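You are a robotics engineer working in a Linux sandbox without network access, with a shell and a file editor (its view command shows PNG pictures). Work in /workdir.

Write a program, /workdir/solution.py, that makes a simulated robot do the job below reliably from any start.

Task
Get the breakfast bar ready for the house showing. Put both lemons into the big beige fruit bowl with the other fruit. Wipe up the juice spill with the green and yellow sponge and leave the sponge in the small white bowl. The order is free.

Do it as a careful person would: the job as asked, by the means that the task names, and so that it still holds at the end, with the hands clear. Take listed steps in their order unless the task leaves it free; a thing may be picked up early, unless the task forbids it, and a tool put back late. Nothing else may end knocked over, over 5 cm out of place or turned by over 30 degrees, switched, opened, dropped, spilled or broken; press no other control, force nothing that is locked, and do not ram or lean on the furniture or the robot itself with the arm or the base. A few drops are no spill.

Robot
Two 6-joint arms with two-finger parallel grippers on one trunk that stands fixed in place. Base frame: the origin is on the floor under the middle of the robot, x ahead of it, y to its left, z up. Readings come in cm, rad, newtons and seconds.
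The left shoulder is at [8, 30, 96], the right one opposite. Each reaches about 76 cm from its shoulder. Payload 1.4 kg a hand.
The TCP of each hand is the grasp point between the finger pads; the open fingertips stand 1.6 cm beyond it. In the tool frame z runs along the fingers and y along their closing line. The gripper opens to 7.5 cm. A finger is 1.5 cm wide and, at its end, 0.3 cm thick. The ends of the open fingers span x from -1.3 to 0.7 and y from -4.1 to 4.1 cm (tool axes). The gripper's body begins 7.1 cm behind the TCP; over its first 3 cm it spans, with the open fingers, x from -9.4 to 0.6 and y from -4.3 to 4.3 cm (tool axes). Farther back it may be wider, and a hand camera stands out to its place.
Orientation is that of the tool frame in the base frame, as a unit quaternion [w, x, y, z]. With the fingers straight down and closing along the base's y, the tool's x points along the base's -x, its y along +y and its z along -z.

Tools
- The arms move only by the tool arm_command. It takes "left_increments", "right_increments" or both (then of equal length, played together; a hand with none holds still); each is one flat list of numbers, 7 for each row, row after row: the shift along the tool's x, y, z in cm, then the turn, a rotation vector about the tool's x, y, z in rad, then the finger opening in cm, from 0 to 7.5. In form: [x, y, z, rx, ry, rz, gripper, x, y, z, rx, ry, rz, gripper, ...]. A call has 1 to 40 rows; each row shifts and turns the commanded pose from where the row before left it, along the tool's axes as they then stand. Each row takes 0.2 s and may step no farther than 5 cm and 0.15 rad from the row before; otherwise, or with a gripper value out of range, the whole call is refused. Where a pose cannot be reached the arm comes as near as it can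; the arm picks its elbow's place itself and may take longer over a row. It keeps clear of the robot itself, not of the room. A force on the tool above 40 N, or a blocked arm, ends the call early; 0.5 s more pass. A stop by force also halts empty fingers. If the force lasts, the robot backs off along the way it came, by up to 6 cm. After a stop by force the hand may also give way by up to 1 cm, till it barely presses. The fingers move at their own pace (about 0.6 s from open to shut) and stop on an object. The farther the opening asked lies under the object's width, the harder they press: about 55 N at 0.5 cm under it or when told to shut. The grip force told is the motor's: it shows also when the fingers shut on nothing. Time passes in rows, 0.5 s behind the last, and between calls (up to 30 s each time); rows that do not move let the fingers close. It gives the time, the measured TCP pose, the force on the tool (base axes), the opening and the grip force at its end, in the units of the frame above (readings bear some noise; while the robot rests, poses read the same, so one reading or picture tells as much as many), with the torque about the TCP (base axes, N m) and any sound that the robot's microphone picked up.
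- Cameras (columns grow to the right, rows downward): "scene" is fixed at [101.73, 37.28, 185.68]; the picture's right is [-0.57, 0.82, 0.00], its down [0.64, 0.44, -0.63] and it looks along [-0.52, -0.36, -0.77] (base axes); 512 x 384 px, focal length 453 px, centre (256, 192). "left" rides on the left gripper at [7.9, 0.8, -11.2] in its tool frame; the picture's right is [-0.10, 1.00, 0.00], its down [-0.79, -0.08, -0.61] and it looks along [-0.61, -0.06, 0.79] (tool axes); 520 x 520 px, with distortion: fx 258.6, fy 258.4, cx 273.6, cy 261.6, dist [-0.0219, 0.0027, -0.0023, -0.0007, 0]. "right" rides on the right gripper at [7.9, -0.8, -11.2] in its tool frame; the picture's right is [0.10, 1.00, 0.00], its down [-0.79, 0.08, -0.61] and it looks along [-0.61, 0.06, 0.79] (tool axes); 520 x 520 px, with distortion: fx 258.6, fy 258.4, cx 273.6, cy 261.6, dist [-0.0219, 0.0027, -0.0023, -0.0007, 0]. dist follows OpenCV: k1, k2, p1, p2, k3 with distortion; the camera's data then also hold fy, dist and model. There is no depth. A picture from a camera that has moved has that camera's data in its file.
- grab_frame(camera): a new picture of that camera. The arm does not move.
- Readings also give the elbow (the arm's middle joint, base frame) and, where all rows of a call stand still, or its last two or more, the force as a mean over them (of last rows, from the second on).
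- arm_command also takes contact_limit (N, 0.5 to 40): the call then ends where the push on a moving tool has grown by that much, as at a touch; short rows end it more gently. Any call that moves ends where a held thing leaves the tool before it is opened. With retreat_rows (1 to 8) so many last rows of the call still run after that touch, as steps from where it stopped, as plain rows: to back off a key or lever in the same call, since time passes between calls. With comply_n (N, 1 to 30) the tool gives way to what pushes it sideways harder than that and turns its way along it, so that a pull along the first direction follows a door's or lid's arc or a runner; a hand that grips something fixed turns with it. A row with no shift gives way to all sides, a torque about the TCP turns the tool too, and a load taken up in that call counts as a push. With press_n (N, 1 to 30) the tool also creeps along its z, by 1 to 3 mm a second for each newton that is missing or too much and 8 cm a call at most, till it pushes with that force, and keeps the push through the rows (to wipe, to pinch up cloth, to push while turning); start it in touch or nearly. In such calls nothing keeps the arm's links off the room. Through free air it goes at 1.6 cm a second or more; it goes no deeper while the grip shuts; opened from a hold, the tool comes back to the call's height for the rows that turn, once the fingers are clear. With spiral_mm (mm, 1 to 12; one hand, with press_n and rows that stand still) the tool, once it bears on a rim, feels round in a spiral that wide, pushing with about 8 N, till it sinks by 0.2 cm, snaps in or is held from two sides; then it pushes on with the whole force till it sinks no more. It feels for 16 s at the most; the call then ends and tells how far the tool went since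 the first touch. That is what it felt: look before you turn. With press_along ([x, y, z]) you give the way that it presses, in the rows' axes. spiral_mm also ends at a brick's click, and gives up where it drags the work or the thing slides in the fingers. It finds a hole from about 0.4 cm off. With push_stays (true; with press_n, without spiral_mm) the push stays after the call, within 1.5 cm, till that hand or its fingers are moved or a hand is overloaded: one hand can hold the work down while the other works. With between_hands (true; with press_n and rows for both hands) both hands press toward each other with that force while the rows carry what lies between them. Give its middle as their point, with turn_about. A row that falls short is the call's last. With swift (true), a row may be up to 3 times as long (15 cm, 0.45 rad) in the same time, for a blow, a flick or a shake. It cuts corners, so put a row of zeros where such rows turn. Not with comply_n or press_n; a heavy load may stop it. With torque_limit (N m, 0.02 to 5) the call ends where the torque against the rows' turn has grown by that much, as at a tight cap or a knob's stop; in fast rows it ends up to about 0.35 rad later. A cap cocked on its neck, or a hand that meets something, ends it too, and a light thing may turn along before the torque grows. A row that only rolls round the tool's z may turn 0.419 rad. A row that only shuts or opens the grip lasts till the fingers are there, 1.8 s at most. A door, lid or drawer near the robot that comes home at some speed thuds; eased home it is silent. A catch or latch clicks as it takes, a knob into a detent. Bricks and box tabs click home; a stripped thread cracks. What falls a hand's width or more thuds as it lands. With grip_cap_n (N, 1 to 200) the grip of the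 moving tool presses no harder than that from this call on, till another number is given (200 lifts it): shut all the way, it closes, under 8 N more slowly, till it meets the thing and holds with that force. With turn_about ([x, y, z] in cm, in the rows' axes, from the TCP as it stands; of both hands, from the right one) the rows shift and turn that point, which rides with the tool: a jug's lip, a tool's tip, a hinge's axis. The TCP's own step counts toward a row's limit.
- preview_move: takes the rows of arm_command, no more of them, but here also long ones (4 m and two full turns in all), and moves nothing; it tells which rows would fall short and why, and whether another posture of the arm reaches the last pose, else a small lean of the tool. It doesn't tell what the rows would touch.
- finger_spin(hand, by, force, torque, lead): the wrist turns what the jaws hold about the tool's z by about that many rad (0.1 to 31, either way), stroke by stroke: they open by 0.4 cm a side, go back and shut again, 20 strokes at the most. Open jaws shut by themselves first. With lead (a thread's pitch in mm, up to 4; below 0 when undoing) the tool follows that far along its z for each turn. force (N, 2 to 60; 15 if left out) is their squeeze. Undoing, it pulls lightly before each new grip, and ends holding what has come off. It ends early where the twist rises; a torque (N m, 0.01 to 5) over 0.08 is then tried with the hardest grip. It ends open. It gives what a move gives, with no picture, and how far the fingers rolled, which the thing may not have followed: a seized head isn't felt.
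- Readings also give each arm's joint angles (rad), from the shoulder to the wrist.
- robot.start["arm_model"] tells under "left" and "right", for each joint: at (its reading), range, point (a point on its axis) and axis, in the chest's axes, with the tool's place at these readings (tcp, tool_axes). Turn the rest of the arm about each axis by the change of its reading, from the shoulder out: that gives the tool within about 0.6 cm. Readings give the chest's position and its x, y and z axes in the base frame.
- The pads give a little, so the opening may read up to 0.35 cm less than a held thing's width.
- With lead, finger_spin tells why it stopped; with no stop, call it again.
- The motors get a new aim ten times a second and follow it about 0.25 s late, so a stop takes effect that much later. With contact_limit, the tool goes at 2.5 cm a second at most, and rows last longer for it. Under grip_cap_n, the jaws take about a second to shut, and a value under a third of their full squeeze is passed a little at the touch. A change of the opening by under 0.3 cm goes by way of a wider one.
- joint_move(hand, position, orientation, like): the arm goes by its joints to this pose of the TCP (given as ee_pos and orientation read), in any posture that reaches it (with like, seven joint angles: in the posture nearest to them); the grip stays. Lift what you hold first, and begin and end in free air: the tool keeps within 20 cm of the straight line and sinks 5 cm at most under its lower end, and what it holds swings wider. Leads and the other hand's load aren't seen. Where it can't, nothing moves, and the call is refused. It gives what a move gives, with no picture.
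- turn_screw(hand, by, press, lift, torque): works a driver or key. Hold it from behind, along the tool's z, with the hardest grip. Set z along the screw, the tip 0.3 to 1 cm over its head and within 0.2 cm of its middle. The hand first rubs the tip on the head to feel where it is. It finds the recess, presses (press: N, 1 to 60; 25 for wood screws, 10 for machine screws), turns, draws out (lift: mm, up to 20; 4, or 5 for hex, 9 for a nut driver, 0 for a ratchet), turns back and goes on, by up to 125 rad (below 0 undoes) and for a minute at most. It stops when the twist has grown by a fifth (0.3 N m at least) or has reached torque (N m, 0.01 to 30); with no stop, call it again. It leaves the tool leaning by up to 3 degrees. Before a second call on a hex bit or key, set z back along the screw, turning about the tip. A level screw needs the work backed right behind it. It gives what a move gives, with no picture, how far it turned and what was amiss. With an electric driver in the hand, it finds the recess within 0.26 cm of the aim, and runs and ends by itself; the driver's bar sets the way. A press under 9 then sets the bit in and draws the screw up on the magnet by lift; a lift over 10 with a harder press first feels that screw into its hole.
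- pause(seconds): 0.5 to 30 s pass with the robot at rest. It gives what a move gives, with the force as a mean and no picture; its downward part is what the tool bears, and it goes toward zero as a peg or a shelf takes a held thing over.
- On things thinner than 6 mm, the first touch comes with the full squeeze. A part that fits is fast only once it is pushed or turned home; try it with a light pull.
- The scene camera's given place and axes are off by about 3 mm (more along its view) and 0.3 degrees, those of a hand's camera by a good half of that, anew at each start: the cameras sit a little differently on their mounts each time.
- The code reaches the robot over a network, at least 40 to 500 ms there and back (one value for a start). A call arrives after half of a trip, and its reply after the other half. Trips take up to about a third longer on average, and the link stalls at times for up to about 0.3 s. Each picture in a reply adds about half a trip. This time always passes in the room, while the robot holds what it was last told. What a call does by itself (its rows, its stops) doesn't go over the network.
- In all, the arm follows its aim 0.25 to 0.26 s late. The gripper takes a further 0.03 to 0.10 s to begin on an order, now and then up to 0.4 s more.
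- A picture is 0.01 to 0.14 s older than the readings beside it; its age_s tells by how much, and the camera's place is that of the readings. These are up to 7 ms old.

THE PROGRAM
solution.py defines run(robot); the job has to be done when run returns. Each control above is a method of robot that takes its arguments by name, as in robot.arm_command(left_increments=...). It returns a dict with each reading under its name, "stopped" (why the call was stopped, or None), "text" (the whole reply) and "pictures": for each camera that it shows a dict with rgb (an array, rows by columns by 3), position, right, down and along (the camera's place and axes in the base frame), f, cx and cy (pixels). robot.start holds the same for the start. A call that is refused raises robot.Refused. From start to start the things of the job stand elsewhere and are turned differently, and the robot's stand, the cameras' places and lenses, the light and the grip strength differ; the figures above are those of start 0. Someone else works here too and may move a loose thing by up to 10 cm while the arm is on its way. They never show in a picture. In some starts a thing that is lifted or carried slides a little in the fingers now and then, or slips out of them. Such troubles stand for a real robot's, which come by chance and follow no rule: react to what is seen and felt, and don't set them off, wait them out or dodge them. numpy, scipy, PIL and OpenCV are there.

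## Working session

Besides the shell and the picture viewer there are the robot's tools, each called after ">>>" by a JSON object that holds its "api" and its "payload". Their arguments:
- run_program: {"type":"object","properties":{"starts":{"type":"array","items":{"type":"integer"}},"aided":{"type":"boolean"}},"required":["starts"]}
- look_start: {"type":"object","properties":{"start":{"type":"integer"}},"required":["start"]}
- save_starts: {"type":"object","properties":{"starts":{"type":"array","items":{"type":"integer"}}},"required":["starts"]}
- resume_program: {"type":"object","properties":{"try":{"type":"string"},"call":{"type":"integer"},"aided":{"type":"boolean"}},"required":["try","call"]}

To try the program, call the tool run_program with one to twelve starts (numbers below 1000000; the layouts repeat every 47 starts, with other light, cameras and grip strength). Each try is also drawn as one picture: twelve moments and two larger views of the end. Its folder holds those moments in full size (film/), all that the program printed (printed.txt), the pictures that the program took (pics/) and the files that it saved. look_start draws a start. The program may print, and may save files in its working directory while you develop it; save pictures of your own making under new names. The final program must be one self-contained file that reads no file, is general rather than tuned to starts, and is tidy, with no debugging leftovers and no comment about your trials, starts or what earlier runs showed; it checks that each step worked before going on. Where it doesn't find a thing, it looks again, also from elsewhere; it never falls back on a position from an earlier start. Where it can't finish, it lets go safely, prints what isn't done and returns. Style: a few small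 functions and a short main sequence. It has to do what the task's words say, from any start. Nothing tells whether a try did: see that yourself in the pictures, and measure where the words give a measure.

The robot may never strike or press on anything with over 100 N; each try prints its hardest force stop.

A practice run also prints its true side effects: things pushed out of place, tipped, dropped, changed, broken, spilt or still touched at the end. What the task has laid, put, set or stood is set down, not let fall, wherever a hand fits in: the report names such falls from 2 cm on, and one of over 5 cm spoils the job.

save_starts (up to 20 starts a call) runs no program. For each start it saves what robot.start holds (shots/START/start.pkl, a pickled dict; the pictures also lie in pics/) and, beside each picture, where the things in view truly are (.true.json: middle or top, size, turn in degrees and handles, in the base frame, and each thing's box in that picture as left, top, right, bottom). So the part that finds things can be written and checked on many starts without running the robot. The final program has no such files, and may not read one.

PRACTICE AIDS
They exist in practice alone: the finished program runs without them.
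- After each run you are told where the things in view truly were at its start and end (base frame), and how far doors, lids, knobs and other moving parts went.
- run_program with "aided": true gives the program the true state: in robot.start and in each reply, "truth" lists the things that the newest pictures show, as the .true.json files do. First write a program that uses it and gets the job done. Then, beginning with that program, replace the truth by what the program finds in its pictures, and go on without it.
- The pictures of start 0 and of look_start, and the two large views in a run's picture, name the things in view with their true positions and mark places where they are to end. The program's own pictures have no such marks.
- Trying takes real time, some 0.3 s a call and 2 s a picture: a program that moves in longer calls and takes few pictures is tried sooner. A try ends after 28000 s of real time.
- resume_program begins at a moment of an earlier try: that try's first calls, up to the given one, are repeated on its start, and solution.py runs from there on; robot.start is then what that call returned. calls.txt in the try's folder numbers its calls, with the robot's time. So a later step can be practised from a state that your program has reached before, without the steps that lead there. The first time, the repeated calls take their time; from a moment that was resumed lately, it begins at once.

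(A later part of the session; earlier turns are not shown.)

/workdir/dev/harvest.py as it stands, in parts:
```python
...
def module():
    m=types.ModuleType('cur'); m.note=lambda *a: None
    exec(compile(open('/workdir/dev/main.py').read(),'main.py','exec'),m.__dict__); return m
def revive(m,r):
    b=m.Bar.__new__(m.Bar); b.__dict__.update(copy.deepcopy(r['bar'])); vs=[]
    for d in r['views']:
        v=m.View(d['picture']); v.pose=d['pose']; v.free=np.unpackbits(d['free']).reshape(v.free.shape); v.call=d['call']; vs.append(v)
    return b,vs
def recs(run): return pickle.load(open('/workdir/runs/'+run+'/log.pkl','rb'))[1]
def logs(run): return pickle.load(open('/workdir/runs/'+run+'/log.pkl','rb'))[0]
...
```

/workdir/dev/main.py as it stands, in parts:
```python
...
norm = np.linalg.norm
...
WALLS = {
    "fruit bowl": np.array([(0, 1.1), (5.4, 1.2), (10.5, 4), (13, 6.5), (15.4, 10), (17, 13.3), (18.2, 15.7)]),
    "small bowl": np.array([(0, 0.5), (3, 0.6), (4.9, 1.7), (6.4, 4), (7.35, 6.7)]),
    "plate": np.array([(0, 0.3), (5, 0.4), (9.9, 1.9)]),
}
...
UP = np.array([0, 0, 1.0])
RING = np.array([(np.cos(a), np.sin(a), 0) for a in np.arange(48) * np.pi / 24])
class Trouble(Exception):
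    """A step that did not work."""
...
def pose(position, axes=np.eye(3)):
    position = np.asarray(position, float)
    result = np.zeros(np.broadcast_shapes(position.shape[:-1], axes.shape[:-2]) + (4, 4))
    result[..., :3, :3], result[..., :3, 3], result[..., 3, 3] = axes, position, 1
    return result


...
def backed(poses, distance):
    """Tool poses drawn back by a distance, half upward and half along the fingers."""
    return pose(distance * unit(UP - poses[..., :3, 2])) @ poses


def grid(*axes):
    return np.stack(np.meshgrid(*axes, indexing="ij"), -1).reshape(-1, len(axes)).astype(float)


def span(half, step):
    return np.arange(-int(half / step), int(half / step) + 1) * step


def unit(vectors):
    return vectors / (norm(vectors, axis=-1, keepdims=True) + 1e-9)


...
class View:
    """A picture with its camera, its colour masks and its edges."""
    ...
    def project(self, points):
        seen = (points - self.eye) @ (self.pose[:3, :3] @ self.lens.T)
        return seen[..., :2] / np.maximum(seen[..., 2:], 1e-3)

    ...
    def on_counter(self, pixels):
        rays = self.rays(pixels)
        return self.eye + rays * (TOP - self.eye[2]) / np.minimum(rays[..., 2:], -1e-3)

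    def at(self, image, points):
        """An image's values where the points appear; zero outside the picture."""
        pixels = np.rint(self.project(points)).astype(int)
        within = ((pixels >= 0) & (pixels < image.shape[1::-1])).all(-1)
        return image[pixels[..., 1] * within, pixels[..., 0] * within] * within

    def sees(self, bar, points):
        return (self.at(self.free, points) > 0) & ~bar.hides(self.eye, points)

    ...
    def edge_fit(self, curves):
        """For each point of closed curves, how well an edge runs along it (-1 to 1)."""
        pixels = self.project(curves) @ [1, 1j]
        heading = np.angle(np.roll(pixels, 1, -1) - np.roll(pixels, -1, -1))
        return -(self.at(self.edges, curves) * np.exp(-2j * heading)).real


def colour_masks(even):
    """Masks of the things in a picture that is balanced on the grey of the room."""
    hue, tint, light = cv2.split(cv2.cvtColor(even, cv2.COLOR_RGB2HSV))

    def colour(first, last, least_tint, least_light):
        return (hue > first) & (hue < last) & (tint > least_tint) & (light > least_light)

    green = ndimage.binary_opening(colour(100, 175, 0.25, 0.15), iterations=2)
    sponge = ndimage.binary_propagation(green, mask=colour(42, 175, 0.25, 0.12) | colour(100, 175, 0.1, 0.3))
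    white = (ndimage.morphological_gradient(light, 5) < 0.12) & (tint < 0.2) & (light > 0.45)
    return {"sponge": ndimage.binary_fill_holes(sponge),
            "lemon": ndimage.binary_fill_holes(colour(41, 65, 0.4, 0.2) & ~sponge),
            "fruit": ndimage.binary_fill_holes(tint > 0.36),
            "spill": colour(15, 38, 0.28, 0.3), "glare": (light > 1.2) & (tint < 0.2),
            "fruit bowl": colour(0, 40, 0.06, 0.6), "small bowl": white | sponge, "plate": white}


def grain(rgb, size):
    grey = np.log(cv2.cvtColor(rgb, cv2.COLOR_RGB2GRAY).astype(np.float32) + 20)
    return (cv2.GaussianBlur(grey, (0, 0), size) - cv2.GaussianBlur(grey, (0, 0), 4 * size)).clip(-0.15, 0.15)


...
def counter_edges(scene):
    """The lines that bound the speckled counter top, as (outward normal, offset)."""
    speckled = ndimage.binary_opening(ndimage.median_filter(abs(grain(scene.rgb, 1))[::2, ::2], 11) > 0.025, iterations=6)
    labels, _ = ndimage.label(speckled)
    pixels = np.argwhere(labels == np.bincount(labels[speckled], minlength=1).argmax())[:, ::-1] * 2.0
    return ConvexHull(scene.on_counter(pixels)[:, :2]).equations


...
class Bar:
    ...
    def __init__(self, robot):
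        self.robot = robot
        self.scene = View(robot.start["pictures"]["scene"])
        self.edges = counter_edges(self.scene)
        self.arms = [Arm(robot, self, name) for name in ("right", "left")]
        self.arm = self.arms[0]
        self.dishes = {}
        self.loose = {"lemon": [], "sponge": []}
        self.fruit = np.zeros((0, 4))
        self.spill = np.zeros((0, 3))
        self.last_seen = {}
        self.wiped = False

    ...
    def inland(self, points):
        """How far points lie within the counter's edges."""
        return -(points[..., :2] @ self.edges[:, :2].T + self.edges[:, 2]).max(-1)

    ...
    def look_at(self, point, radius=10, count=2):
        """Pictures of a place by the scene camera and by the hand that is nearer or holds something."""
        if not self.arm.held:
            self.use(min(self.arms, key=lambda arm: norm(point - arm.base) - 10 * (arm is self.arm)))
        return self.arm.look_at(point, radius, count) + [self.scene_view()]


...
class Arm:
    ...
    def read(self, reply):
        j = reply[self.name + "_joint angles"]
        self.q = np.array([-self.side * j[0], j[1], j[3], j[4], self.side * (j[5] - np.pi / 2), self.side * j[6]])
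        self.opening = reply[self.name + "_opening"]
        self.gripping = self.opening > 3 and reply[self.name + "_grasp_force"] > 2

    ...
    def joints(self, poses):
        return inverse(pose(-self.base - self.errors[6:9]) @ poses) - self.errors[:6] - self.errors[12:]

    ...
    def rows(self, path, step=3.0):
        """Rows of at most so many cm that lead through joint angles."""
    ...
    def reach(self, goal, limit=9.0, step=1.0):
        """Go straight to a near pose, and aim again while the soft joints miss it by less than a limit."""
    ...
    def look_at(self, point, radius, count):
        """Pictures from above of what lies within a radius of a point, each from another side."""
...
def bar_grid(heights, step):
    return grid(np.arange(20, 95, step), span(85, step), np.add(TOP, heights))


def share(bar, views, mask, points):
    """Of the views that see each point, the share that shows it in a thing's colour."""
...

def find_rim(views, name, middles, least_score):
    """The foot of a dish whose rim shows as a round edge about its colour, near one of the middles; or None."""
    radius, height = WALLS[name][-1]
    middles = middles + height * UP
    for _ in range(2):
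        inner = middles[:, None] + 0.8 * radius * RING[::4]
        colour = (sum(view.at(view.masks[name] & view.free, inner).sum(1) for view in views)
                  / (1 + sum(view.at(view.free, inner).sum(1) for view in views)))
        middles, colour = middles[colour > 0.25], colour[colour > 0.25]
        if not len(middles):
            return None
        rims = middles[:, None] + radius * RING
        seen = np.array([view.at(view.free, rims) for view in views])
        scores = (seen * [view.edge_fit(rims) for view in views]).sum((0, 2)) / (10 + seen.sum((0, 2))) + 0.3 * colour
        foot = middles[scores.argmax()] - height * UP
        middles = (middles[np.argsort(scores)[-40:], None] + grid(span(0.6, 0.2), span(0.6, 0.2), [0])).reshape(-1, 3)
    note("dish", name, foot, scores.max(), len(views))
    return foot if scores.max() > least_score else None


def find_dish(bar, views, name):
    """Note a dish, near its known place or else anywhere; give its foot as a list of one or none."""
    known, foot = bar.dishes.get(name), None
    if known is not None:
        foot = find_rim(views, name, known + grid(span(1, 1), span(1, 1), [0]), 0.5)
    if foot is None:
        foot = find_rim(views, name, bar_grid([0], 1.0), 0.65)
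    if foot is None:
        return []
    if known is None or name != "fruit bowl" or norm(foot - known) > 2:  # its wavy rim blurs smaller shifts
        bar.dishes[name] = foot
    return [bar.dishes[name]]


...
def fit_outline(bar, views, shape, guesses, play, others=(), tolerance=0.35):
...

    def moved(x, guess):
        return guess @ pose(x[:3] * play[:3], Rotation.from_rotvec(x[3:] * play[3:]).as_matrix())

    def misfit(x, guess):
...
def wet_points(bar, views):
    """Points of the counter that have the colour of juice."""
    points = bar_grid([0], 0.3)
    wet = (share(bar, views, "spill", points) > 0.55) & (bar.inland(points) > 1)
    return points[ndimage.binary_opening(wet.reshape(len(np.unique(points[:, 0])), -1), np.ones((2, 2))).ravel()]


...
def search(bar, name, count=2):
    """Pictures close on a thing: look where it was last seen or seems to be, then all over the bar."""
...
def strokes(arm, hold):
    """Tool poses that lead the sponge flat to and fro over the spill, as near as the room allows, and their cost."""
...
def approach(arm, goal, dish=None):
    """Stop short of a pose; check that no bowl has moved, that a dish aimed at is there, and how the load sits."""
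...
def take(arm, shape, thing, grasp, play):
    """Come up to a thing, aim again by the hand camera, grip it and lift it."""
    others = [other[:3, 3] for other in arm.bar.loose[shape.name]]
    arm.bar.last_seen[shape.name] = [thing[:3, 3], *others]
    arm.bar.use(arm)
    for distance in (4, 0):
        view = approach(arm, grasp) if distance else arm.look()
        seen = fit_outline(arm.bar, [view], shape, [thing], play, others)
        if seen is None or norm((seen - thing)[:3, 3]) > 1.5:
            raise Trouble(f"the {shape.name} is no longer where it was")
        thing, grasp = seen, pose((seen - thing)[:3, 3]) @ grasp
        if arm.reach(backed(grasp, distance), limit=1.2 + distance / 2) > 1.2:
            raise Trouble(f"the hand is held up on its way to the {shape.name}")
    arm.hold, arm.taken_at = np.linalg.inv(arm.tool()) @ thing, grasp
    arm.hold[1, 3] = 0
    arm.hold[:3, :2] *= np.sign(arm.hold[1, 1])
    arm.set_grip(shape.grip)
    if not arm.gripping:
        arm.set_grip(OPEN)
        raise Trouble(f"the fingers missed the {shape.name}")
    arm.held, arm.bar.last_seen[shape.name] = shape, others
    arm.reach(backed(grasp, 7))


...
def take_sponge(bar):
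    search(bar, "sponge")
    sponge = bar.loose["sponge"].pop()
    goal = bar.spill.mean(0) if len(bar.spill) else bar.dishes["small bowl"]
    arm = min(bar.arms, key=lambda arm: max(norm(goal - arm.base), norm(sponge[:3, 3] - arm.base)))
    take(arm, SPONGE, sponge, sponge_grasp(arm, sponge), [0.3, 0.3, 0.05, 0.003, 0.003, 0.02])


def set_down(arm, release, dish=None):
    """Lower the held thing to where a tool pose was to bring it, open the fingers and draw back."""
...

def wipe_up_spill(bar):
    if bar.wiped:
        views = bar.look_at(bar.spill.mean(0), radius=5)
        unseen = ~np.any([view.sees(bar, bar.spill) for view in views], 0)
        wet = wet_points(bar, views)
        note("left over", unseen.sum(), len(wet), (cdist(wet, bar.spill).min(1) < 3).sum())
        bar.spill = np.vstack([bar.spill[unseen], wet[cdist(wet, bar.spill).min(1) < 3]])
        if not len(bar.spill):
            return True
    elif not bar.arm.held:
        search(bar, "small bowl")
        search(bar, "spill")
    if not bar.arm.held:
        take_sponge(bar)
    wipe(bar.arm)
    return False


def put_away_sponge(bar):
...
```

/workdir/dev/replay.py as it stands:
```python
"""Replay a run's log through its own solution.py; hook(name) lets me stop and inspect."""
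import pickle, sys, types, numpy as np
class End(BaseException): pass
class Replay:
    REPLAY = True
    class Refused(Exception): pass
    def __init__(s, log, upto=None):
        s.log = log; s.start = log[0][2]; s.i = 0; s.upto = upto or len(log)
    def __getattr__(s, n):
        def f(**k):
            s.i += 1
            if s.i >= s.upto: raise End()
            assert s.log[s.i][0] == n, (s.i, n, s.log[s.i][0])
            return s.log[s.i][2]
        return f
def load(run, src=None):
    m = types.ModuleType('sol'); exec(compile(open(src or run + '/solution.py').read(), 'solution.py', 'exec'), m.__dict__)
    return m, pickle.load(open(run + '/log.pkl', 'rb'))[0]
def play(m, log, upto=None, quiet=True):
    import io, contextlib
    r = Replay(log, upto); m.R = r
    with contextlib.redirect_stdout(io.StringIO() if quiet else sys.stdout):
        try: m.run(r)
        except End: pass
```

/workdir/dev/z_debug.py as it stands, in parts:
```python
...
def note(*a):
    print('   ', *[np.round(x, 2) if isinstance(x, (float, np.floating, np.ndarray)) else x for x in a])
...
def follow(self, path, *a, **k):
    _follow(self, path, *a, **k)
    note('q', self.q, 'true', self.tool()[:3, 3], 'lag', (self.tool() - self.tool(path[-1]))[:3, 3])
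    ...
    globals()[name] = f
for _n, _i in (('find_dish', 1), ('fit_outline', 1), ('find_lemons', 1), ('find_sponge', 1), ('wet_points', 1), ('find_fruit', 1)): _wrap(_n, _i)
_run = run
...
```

View /tmp/m.png

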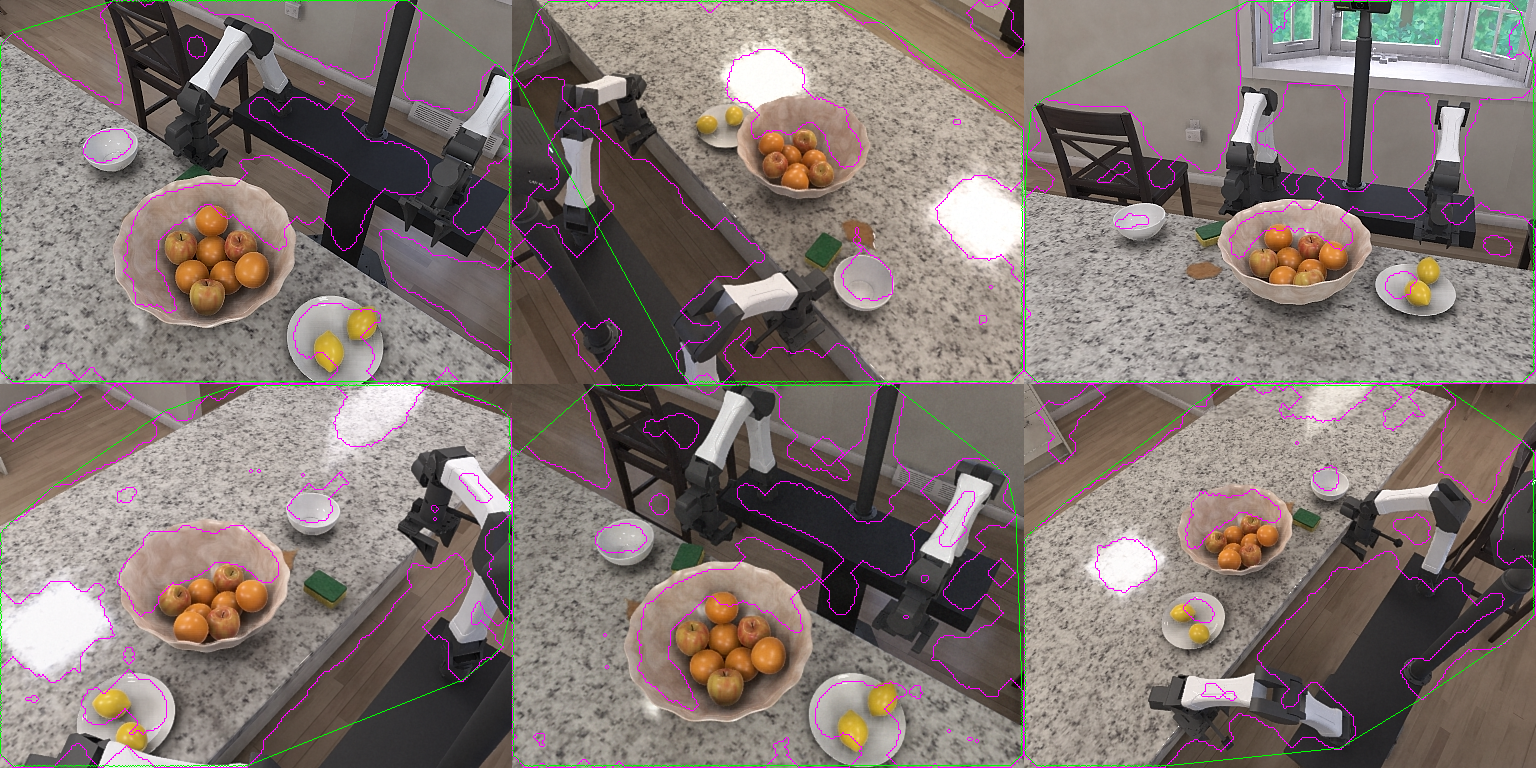

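```bash
cd /workdir; cat > /tmp/e.py <<'E'
import sys; sys.path.insert(0,'/workdir/dev')
from harvest import *
import cv2, json, glob
from scipy import ndimage
from scipy.spatial import ConvexHull
m=module(); ims=[]
def speck(scene):
    flecks = ndimage.median_filter(cv2.cornerMinEigenVal(m.grain(scene.rgb, 1), 5)[::2, ::2], 9)
    pale = ndimage.median_filter(scene.pale[::2, ::2].astype(np.uint8), 5)
    return flecks, pale
for s in range(20):
    st=pickle.load(open(f'/workdir/shots/{s}/start.pkl','rb'))
    v=m.View(st['pictures']['scene'])
    _, tint, light = cv2.split(cv2.cvtColor(v.rgb, cv2.COLOR_RGB2HSV))
    pale = tint <= max(70, np.percentile(tint, 60))
    grey = np.median(v.rgb[pale & (light >= np.median(light))], 0)
    even = cv2.GaussianBlur((v.rgb / np.maximum(grey, 1)).astype(np.float32), (0, 0), 0.7)
    hue, tint, light = cv2.split(cv2.cvtColor(even, cv2.COLOR_RGB2HSV))
    fl = cv2.cornerMinEigenVal(light, 5)
    raw = (fl > 1e-4) & (tint < 0.15) & (light > 0.5)
    sp = ndimage.binary_opening(ndimage.uniform_filter(raw.astype(float), 15) > 0.6, iterations=10)
    labels,_=ndimage.label(sp); big=labels==np.bincount(labels[sp]).argmax()
    e=ConvexHull(v.on_counter(np.argwhere(big)[:,::-1]*1.0)[:,:2]).equations
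    im=v.rgb.copy(); im[sp&~m.ndimage.binary_erosion(sp)]=(255,0,255)
    g=v.on_counter(np.indices(v.free.shape,float)[::-1].transpose(1,2,0))
    inl=-(g[...,:2]@e[:,:2].T+e[:,2]).max(-1)>0
    im[inl&~m.ndimage.binary_erosion(inl)]=(0,255,0)
    ims.append(cv2.resize(im,(320,240),interpolation=cv2.INTER_AREA))
    t=json.load(open(glob.glob(f'/workdir/shots/{s}/pics/*scene.true.json')[0]))
    t=t if isinstance(t,list) else list(t.values())[0]
    b=[x for x in t if x['name']=='fruit bowl'][0]['centre']
    out=[]
    for y in (-50,-25,0,25,40):
        P=m.grid(np.arange(0,80,.5),[b[1]+y]); i=-(P@e[:,:2].T+e[:,2]).max(-1)>0
        out.append(P[i.argmax(),0]-b[0])
    print(s,np.array(out), np.median(fl[big]).round(5))
cv2.imwrite('/tmp/m.png',np.vstack([np.hstack(ims[i:i+5]) for i in range(0,20,5)])[...,::-1])
E
python /tmp/e.py
```

```text
Traceback (most recent call last):
  File "/tmp/e.py", line 31, in <module>
    b=[x for x in t if x['name']=='fruit bowl'][0]['centre']
                  ^
TypeError: 'float' object is not iterable
```

View /tmp/m.png

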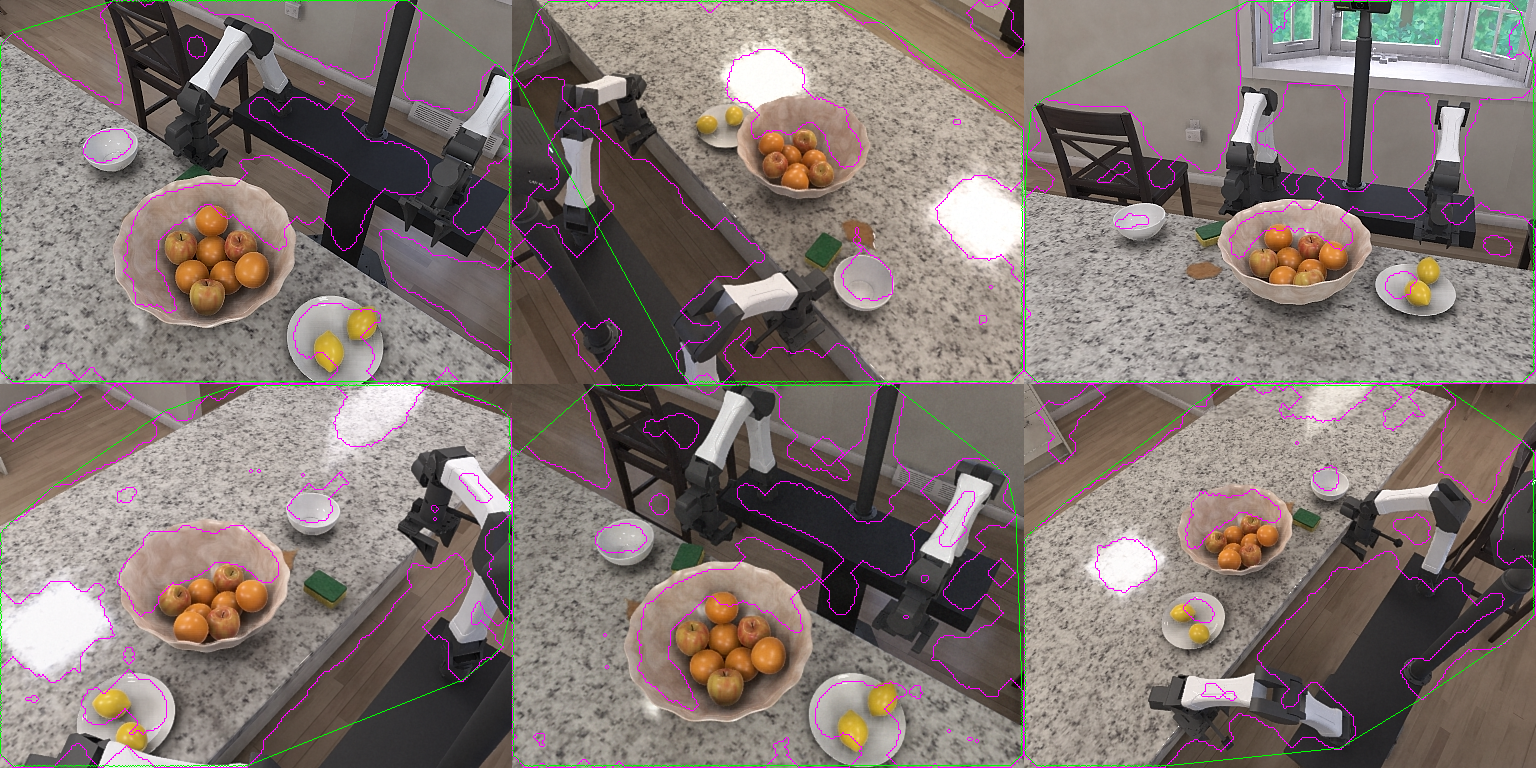

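```bash
cd /workdir; sed -i "s/else list(t.values())\[0\]/else [x for x in t.values() if isinstance(x,list)][0]/" /tmp/e.py; python /tmp/e.py
```

```text
0 [-27.  -27.  -26.5 -26.5 -26.5] 0.00191
1 [-30.5 -29.  -28.  -27.  -26. ] 0.00254
2 [-25. -25. -25. -25. -25.] 0.00263
3 [-25.5 -25.5 -25.5 -25.5 -25.5] 0.00263
4 [-29.5 -28.5 -27.5 -26.5 -26. ] 0.0019
5 [-25.5 -26.  -25.5 -25.  -25. ] 0.00156
6 [-28.  -27.5 -27.  -27.  -26.5] 0.00206
7 [-25.5 -26.  -26.  -26.  -26. ] 0.00208
8 [-23.5 -23.5 -23.5 -23.5 -23.5] 0.00164
9 [-25.  -25.5 -25.5 -26.  -25.5] 0.0018
10 [-25.  -25.5 -25.5 -26.  -26. ] 0.00229
11 [-24. -24. -24. -24. -24.] 0.00271
12 [-26.  -26.  -26.  -26.  -25.5] 0.00202
13 [-25.5 -25.5 -25.5 -25.  -10.5] 0.00175
14 [-24.5 -24.5 -24.5 -24.5 -24.5] 0.00297
15 [-25.5 -25.5 -25.5 -25.5 -25.5] 0.00193
16 [-24.5 -25.  -25.  -25.  -25. ] 0.00222
17 [-24.5 -24.5 -24.5 -25.  -24.5] 0.00223
18 [-25.5 -25.5 -25.5 -25.5 -25. ] 0.00164
19 [-28.  -28.5 -28.5 -28.5 -28.5] 0.00218
```

```bash
cd /workdir; cat > /tmp/w.py <<'E'
import sys; sys.path.insert(0,'/workdir/dev')
from harvest import *
import cv2
from scipy import ndimage
m=module(); rows=[]
def top(v,c,img,R=11,px=220):
    g=m.grid(np.linspace(R,-R,px),np.linspace(R,-R,px),[0]).reshape(px,px,3)+c
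    return cv2.remap(img,v.project(g).astype(np.float32),None,cv2.INTER_LINEAR),g
for run in sys.argv[1:]:
    rs=[r for r in recs(run) if r['fn']=='wet_points']
    c=rs[-1]['bar']['spill'].mean(0); ims=[]
    for r in rs[-2:]:
        b,vs=revive(m,r)
        for v in vs:
            im,g=top(v,c,v.rgb); M=v.at(v.masks['spill'],g)>0; S=v.sees(b,g)
            im[M&~ndimage.binary_erosion(M)]=(255,0,255); im[~S]=im[~S]*0.6; ims.append(im)
    rows.append(np.hstack((ims+[0*ims[0]]*6)[:6]))
cv2.imwrite('/tmp/m.png',np.vstack(rows)[...,::-1])
E
python /tmp/w.py 011_start3 011_start7 011_start11 011_start13
```

```text
(no output)
```

View /tmp/m.png

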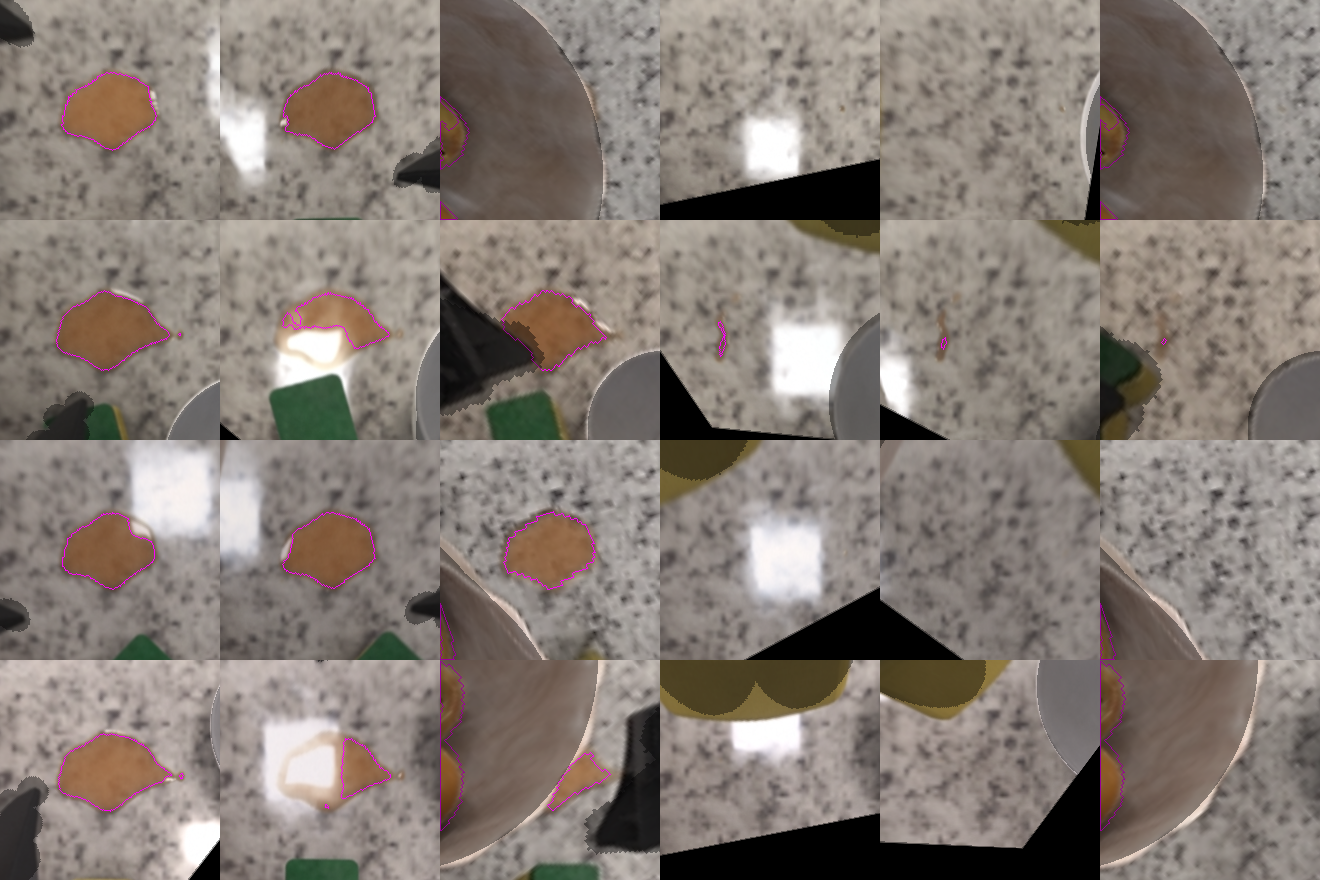

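```bash
cd /workdir; cp dev/main.py dev/old/main_011.py; python - <<'E'
p='dev/main.py'; s=open(p).read()
def rep(a,b):
    global s
    assert s.count(a)==1,(s.count(a),a); s=s.replace(a,b)
rep('''            "spill": colour(15, 38, 0.28, 0.3), "glare": (light > 1.2) & (tint < 0.2),
''','''            "spill": ndimage.binary_dilation(colour(15, 38, 0.24, 0.3)) & ~ndimage.binary_dilation(sponge, iterations=4),
            "granite": (cv2.cornerMinEigenVal(light, 5) > 0.00015) & (tint < 0.15) & (light > 0.5),
            "glare": (light > 1.2) & (tint < 0.24),
''')
rep('''    speckled = ndimage.binary_opening(ndimage.median_filter(abs(grain(scene.rgb, 1))[::2, ::2], 11) > 0.025, iterations=6)
    labels, _ = ndimage.label(speckled)
    pixels = np.argwhere(labels == np.bincount(labels[speckled], minlength=1).argmax())[:, ::-1] * 2.0
''','''    granite = ndimage.binary_opening(ndimage.uniform_filter(1.0 * scene.masks["granite"], 15) > 0.6, iterations=10)
    labels, _ = ndimage.label(granite)
    pixels = np.argwhere(granite & (np.bincount(labels.ravel())[labels] > 0.1 * granite.sum()))[:, ::-1] * 1.0
''')
rep('''    wet = (share(bar, views, "spill", points) > 0.55) & (bar.inland(points) > 1)
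    return points[ndimage.binary_opening(wet.reshape(len(np.unique(points[:, 0])), -1), np.ones((2, 2))).ravel()]
''','''    points = points[bar.inland(points) > 5]
    return points[share(bar, views, "spill", points) > 0.55]
''')
open(p,'w').write(s)
E
cat > /tmp/w2.py <<'E'
import sys; sys.path.insert(0,'/workdir/dev')
from harvest import *
m=module()
for run in sys.argv[1:]:
    rs=[r for r in recs(run) if r['fn']=='wet_points']
    c=rs[-1]['bar']['spill'].mean(0)
    e=m.counter_edges(m.View(logs(run)[0][2]['pictures']['scene']))
    for r in rs:
        b,vs=revive(m,r); b.edges=e
        P=m.bar_grid([0],.3); P=P[b.inland(P)>5]; sh=m.share(b,vs,'spill',P); d=m.norm(P-c,axis=1)
        print(run,len(vs),[[(int(((sh>t)&(d>=a)&(d<z)).sum())) for a,z in ((0,8),(8,12),(12,200))] for t in (0.3,0.45,0.55)])
E
python /tmp/w2.py 011_start3 011_start7 011_start11 011_start13
```

```text
011_start3 7 [[666, 0, 0], [650, 0, 0], [641, 0, 0]]
011_start3 3 [[653, 0, 17], [641, 0, 17], [613, 0, 11]]
011_start3 3 [[0, 0, 16], [0, 0, 16], [0, 0, 4]]
011_start7 7 [[726, 0, 1], [687, 0, 0], [654, 0, 0]]
011_start7 3 [[744, 0, 0], [711, 0, 0], [684, 0, 0]]
011_start7 3 [[46, 0, 0], [30, 0, 0], [30, 0, 0]]
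011_start11 7 [[640, 0, 0], [640, 0, 0], [617, 0, 0]]
011_start11 3 [[680, 0, 0], [626, 0, 0], [621, 0, 0]]
011_start11 3 [[0, 0, 0], [0, 0, 0], [0, 0, 0]]
011_start13 7 [[731, 0, 0], [683, 0, 0], [678, 0, 0]]
011_start13 3 [[721, 0, 0], [684, 0, 0], [633, 0, 0]]
011_start13 3 [[0, 0, 0], [0, 0, 0], [0, 0, 0]]
```

```bash
cd /workdir; cat > dev/ed.py <<'E'
p='/workdir/dev/main.py'; S=[open(p).read()]
def rep(a,b):
    assert S[0].count(a)==1,(S[0].count(a),a); S[0]=S[0].replace(a,b)
def func(name,new,indent=''):
    import re
    s=S[0]; i=s.index('\n'+indent+'def '+name+'(')+1
    m=re.search(r'\n\n\n' if not indent else r'\n\n(    def |    @|\n)',s[i:]); j=i+m.start() if m else len(s)-1
    S[0]=s[:i]+new.strip('\n')+s[j:]
def save(): open(p,'w').write(S[0])
E
python - <<'E'
import sys; sys.path.insert(0,'dev')
from ed import *
rep('share(bar, views, "spill", points) > 0.55]','share(bar, views, "spill", points) > 0.45]')
func('wipe','''
def wipe(arm, depth):
    """Lead the held sponge over the spill and back again; the soft arm presses it by aiming a depth too low."""
    path, cost = strokes(arm, arm.hold)
    if np.isinf(cost):
        set_down(arm, arm.taken_at)
        raise Trouble("the spill cannot be reached with this grip")
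    approach(arm, path[0])
    arm.reach(backed(path[0], 2), limit=3)
    arm.bar.wipes += 1
    pressed = pose(-depth * UP) @ path
    arm.follow(arm.joints(np.array([path[0], *pressed, *pressed[::-1], path[0], backed(path[0], 7)])), step=1.2)
''')
rep('self.wiped = False','self.wipes = 0')
func('wipe_up_spill','''
def wipe_up_spill(bar):
    if bar.wipes:
        views = bar.look_at(bar.spill.mean(0), radius=6)
        unseen = ~np.any([view.sees(bar, bar.spill) & ~view.at(view.masks["glare"], bar.spill) for view in views], 0)
        wet = wet_points(bar, views)
        note("left over", unseen.sum(), len(wet), (cdist(wet, bar.spill).min(1) < 4).sum())
        bar.spill = np.vstack([bar.spill[unseen], wet[cdist(wet, bar.spill).min(1) < 4]])
        if len(bar.spill) < 4:
            return True
    elif not bar.arm.held:
        search(bar, "small bowl")
        search(bar, "spill")
    if not bar.arm.held:
        take_sponge(bar)
    wipe(bar.arm, min(2 + bar.wipes, 4))
    return False
''')
func('find_rim','''
def find_rim(views, name, known):
    """The foot of a dish whose rim shows as a round edge about its colour, or None; its known place is preferred."""
    radius, height = WALLS[name][-1]
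    feet = bar_grid([0], 1.0)
    for _ in range(2):
        inner = feet[:, None] + 0.8 * radius * RING[::4] + height * UP
        colour = (sum(view.at(view.masks[name] & view.free, inner).sum(1) for view in views)
                  / (1 + sum(view.at(view.free, inner).sum(1) for view in views)))
        feet, colour = feet[colour > 0.25], colour[colour > 0.25]
        if not len(feet):
            return None
        rims = feet[:, None] + radius * RING + height * UP
        seen = np.array([view.at(view.free, rims) for view in views])
        scores = ((seen * [view.edge_fit(rims) for view in views]).sum((0, 2)) / (10 + seen.sum((0, 2)))
                  + 0.3 * colour + 0.2 * (norm(feet - known, axis=1) < 2))
        foot = feet[scores.argmax()]
        feet = (feet[np.argsort(scores)[-40:], None] + grid(span(0.6, 0.2), span(0.6, 0.2), [0])).reshape(-1, 3)
    note("dish", name, foot, scores.max(), len(views))
    return foot if scores.max() > 0.63 else None
''')
func('find_dish','''
def find_dish(bar, views, name):
    """Note where a dish stands; give its foot as a list of one or none."""
    known = bar.dishes.get(name, np.inf)
    foot = find_rim(views, name, known)
    if foot is None:
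        return []
    if name != "fruit bowl" or norm(foot - known) > 2:  # its wavy rim blurs smaller shifts
        bar.dishes[name] = foot
    return [bar.dishes[name]]
''')
rep('''    def moved(x, guess):
        return guess @ pose(x[:3] * play[:3], Rotation.from_rotvec(x[3:] * play[3:]).as_matrix())
''','''    sight = unit(middle - views[0].eye) * (len(views) == 1)  # a single view tells little about depth

    def moved(x, guess):
        shift = guess[:3, :3] @ (x[:3] * play[:3])
        return pose(shift - sight * (shift @ sight)) @ guess @ pose([0, 0, 0], Rotation.from_rotvec(x[3:] * play[3:]).as_matrix())
''')
rep("limit=1.2 + distance / 2) > 1.2:","limit=2 + distance / 4) > 1.1:")
rep("[0.3, 0.3, 0.05, 0.003, 0.003, 0.02]","[0.3, 0.3, 0.3, 0.003, 0.003, 0.02]")
save()
E
cat > dev/x_wipe.py <<'E'

def put_away_lemons(bar): return True
_wipe = wipe
def wipe(arm, depth): _wipe(arm, 0.7 + 0.8 * arm.bar.wipes)
E
cat dev/main.py dev/x_wipe.py dev/z_debug.py > solution.py; python -m pyflakes solution.py
```

```text
python3.13: No module named pyflakes
```

>>> {"api": "run_program", "payload": {"starts": [7,15], "aided": true}}

```text
start 7: the program ran to its end; ended at 245 s after 92 calls; force stops 0; side effects: cereal bowl was pushed out of place; picture: runs/012_start7/film.png
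truly, at the start (base frame, cm): lemon middle [55.2, 38.7, 96.2], turned 63.0 degrees; fruit bowl middle [67.0, 6.0, 100.5], turned 90.0 degrees; lemon middle [64.5, 36.8, 95.8], turned 140.0 degrees; sponge middle [53.7, -19.4, 94.1]; cereal bowl middle [53.5, -34.0, 95.9], turned 97.0 degrees; side plate middle [61.0, 36.0, 93.5], turned 90.0 degrees; orange middle [59.2, -0.5, 101.8], turned 22.0 degrees
truly, at the end (base frame, cm): lemon middle [55.2, 38.7, 96.2], turned 63.0 degrees; fruit bowl middle [67.0, 6.0, 100.5], turned 90.0 degrees; lemon middle [64.5, 36.8, 95.8], turned 140.0 degrees; sponge middle [52.6, -26.0, 96.6]; cereal bowl middle [52.5, -26.3, 95.9], turned 120.0 degrees; side plate middle [61.0, 36.0, 93.5], turned 90.0 degrees; orange middle [62.8, 15.1, 101.6], turned -53.0 degrees; apple middle [59.3, 8.7, 100.0], turned -152.0 degrees

start 15: the program ran to its end; ended at 194 s after 80 calls; force stops 0; side effects: none; picture: runs/012_start15/film.png
truly, at the start (base frame, cm): lemon middle [45.2, 33.7, 96.2], turned 63.0 degrees; fruit bowl middle [57.0, 1.0, 100.5], turned 90.0 degrees; lemon middle [54.5, 31.8, 95.8], turned 140.0 degrees; sponge middle [40.8, -24.9, 94.1]; cereal bowl middle [54.3, -41.3, 95.9], turned -69.0 degrees; side plate middle [51.0, 31.0, 93.5], turned 90.0 degrees; orange middle [52.8, 10.1, 101.6], turned -53.0 degrees
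truly, at the end (base frame, cm): lemon middle [45.2, 33.7, 96.2], turned 63.0 degrees; fruit bowl middle [57.0, 1.0, 100.5], turned 90.0 degrees; lemon middle [54.5, 31.8, 95.8], turned 140.0 degrees; sponge middle [54.5, -41.2, 96.5]; cereal bowl middle [54.3, -41.3, 95.9], turned -69.0 degrees; side plate middle [51.0, 31.0, 93.5], turned 90.0 degrees; orange middle [52.8, 10.1, 101.6], turned -53.0 degrees; orange middle [49.2, -5.5, 101.8], turned 22.0 degrees; apple middle [49.3, 3.7, 100.0], turned -152.0 degrees; apple middle [57.9, -6.9, 99.6], turned -100.0 degrees; orange middle [55.9, 5.4, 97.7], turned 90.0 degrees
```

```bash
cd /workdir; awk '/strokes/{f=1} f' runs/012_start7/printed.txt | grep -v -E "calib|grab_fr|ball fruit|jump|^\s*$" | cut -c1-170 | head -90; grep -E "left over|strokes" runs/012_start15/printed.txt
```

```text
    strokes 0.8 2.19 0.0 [[3,-3],[-1,-3],[-5,-3],[-4,2],[0,2],[0,1],[0,0],[0,-1],[-4,-1],[-4,-3],[-3,-2],[-2,-1]] 0.53
#51 r n=9 t=142.1 [64.2, -29.31, 101.18] F[-7.3, -0.2, -2.2] o=4.05 g=7.4 
    q [0.01 0.78 0.75 0.85 0.06 0.19] true [ 64.01 -29.01 102.51] lag [-0.4  -0.1   1.21]
    fit sponge [ 63.91 -29.17 101.19] [1.   0.08 0.02] 166 [0.09 0.17 0.22] [-0.05 -0.17 -0.41  0.   -0.01 -0.08]
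    hold [0.56 0.   0.55] [ 0.92 -0.13  0.78]
    dish fruit bowl [67.6  6.2 92.5] 0.91 2
    dish small bowl [ 54.  -33.4  92.5] 1.03 2
#54 r n=7 t=147.4 [66.59, -29.2, 95.93] F[-3.0, 0.3, 0.4] o=4.05 g=7.4 
    q [0.01 0.89 0.76 0.74 0.06 0.19] true [ 66.31 -28.9   97.  ] lag [-0.05 -0.14  0.3 ]
#55 r n=1 t=148.6 [66.76, -29.12, 95.9] F[-2.3, 0.1, -0.4] o=4.05 g=6.9 
    q [0.01 0.9  0.76 0.74 0.06 0.19] true [ 66.46 -28.83  97.06] lag [ 0.12 -0.04  0.3 ]
#56 r n=1 t=149.8 [66.82, -29.08, 95.67] F[1.0, -0.6, 1.2] o=4.05 g=6.8 
    q [0.01 0.89 0.78 0.72 0.06 0.19] true [ 66.52 -28.78  96.84] lag [ 0.14 -0.01  0.07]
#57 r n=40 t=158.8 [62.01, -17.33, 93.81] F[-9.7, -3.9, 0.6] o=4.05 g=7.5 
#58 r n=40 t=167.8 [65.39, -28.54, 96.91] F[-5.0, 0.3, -4.3] o=4.05 g=6.9 
#59 r n=1 t=169.1 [65.11, -28.77, 98.04] F[-0.4, 0.3, -2.7] o=4.05 g=6.8 
    q [0.02 0.84 0.76 0.81 0.05 0.19] true [ 64.83 -28.44  99.1 ] lag [ 0.42  0.47 -2.2 ]
    ===== wipe_up_spill
    look [ 66.97 -19.75  92.5 ] side [-0.71 -0.34  0.62] -0.61
#60 r n=6 t=172.2 [60.86, -25.18, 106.47] F[5.2, 0.6, 2.4] o=4.05 g=6.9 
    q [0.09 0.64 0.78 0.94 0.06 0.33] true [ 60.58 -24.78 107.74] lag [-0.15 -0.32  0.27]
    look [ 66.97 -19.75  92.5 ] side [-0.77  0.3   0.56] -0.54
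#62 r n=9 t=178.0 [51.2, -17.95, 110.42] F[8.6, 4.3, 6.0] o=4.05 g=7.6 
    q [ 0.44  0.61  0.63  1.41 -0.7  -0.81] true [ 50.93 -17.22 111.37] lag [-0.18 -0.14  0.56]
    left over 0 0 0
    ===== put_away_sponge
    look [ 53.8  -33.6   96.52] side [-0.66  0.35  0.66] 0.1
#65 r n=6 t=183.1 [52.41, -32.81, 105.64] F[7.6, 0.8, 3.3] o=4.05 g=6.9 
    q [ 0.03  0.39  1.14  1.   -0.34 -0.37] true [ 52.34 -32.41 106.71] lag [-0.2   0.26 -0.21]
    look [ 53.8  -33.6   96.52] side [-0.7  -0.25  0.66] 0.11
#67 r n=7 t=188.6 [52.42, -34.6, 106.37] F[-1.9, 1.3, -0.9] o=4.05 g=7.1 
    q [-0.2   0.39  1.13  1.01  0.37  0.39] true [ 52.3  -34.42 107.47] lag [-0.11 -0.09  0.55]
    dish small bowl [ 52.8 -26.   92.5] 0.76 3
    look [ 52.8  -26.    96.52] side [-0.46 -0.1   0.88] 0.09
#70 r n=7 t=195.0 [51.22, -22.44, 113.87] F[1.1, -0.4, 0.3] o=4.05 g=6.6 
    q [ 0.26  0.5   0.64  1.37 -0.1   0.7 ] true [ 51.01 -21.75 115.02] lag [-0.05  0.05 -0.14]
    look [ 52.8  -26.    96.52] side [-0.34 -0.72  0.6 ] 0.16
#72 r n=6 t=199.8 [51.12, -33.86, 110.7] F[-4.9, 2.2, -5.5] o=4.05 g=6.5 
    q [-0.27  0.54  0.72  1.48  0.76  1.23] true [ 50.95 -33.92 111.48] lag [ 0.2  -0.01  0.19]
    dish small bowl [ 52.8 -25.8  92.5] 1.15 3
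    plan 1.02 1.02 [ 52.9  -25.82  97.7 ] y [ 0.45  0.89 -0.02] z [ 0.63 -0.33 -0.7 ] gap 1.2
#75 r n=14 t=207.4 [50.62, -25.37, 102.72] F[5.7, 0.3, 3.1] o=4.05 g=7.4 
    q [ 0.22  0.31  1.37  0.88 -0.45 -0.5 ] true [ 50.51 -24.84 103.76] lag [-0.01 -0.3  -0.4 ]
    fit sponge [ 50.41 -24.74 102.62] [ 0.88 -0.47 -0.05] 217 [0.05 0.09 0.22] [ 0.01  0.09  0.06 -0.01  0.02 -0.03]
    hold [0.92 0.   0.78] [0.86 0.08 0.74]
    dish fruit bowl [68.   6.6 92.5] 0.92 2
    dish small bowl [ 52.8 -26.   92.5] 0.98 2
#78 r n=5 t=212.4 [52.1, -25.62, 99.86] F[0.3, 0.7, 1.7] o=4.05 g=7.2 
    q [ 0.22  0.32  1.49  0.71 -0.46 -0.5 ] true [ 51.99 -25.   100.99] lag [-0.04  0.36  1.04]
#79 r n=1 t=213.6 [52.15, -25.84, 98.92] F[1.5, 2.4, 2.4] o=4.05 g=6.9 
    q [ 0.21  0.34  1.49  0.71 -0.47 -0.5 ] true [ 52.04 -25.28 100.09] lag [ 0.01  0.01 -0.06]
#80 r n=6 t=215.8 [52.98, -26.47, 96.64] F[-0.2, 0.4, 2.0] o=4.05 g=7.4 
    q [ 0.19  0.38  1.53  0.63 -0.46 -0.48] true [ 52.84 -25.96  97.79] lag [-0.04 -0.14  0.15]
#81 r n=1 t=217.1 [53.05, -26.47, 96.39] F[1.6, 0.9, 1.2] o=7.5 g=0.0 
#82 pause t=219.1 o=7.5 g=0.0 o=7.5 g=0.0
#83 r n=8 t=221.7 [50.79, -25.32, 101.88] F[-1.1, 0.0, -2.3] o=7.5 g=0.0 
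    q [ 0.23  0.32  1.39  0.86 -0.47 -0.52] true [ 50.7  -24.77 102.95] lag [ 0.19 -0.22 -1.14]
#84 r n=1 t=222.8 [50.66, -25.08, 102.97] F[3.6, 0.4, 2.5] o=7.5 g=0.2 
    q [ 0.23  0.31  1.37  0.88 -0.47 -0.52] true [ 50.57 -24.52 104.14] lag [0.01 0.06 0.27]
#85 r n=1 t=224.0 [50.65, -25.08, 102.97] F[2.3, 0.4, -0.6] o=7.5 g=0.1 
#86 pause t=225.9 o=7.5 g=0.1 o=7.5 g=0.2
    ===== put_away_sponge
    look [ 52.8  -25.8   96.52] side [-0.37  0.33  0.87] -0.68
#87 r n=9 t=229.2 [48.62, -21.41, 118.4] F[-1.2, 0.9, -1.8] o=7.5 g=0.0 
    q [ 0.1   0.33  0.74  1.42 -0.   -1.4 ] true [ 48.48 -21.   119.7 ] lag [-0.13  0.18  0.58]
    look [ 52.8  -25.8   96.52] side [-0.42 -0.29  0.86] -0.67
#89 r n=8 t=234.4 [44.97, -39.31, 114.6] F[-0.1, 0.8, 1.2] o=7.5 g=0.2 
    q [-0.58  0.28  1.11  1.39  0.66 -1.33] true [ 44.44 -39.52 115.27] lag [-0.07 -0.1   0.32]
    dish small bowl [ 52.8 -25.8  92.5] 1.22 3
    fit sponge [ 52.93 -25.72  96.62] [-0.88  0.47 -0.01] 266 [0.08 0.12 0.19] [-0.27 -0.58  0.14 -0.14  0.01  0.  ]
    ===== free_hands
#92 r n=14 t=245.1 [31.01, -36.48, 113.48] F[1.4, -1.5, 4.1] o=7.5 g=0.1 
    q [-0.26 -0.24  1.44  1.36  0.02  0.  ] true [ 30.85 -36.52 114.64] lag [-0.06 -0.12 -0.2 ]
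Done: both lemons in the fruit bowl
Done: spill wiped up
Done: sponge in the small bowl
Done: hands clear
    strokes 0.68 0.7 -0.4 [[-1,1],[-2,2],[-3,2],[0,1],[0,0],[0,0],[0,-1],[0,0],[0,0],[1,-2],[2,-2],[3,-2]] 0.25
    left over 0 5 0
```

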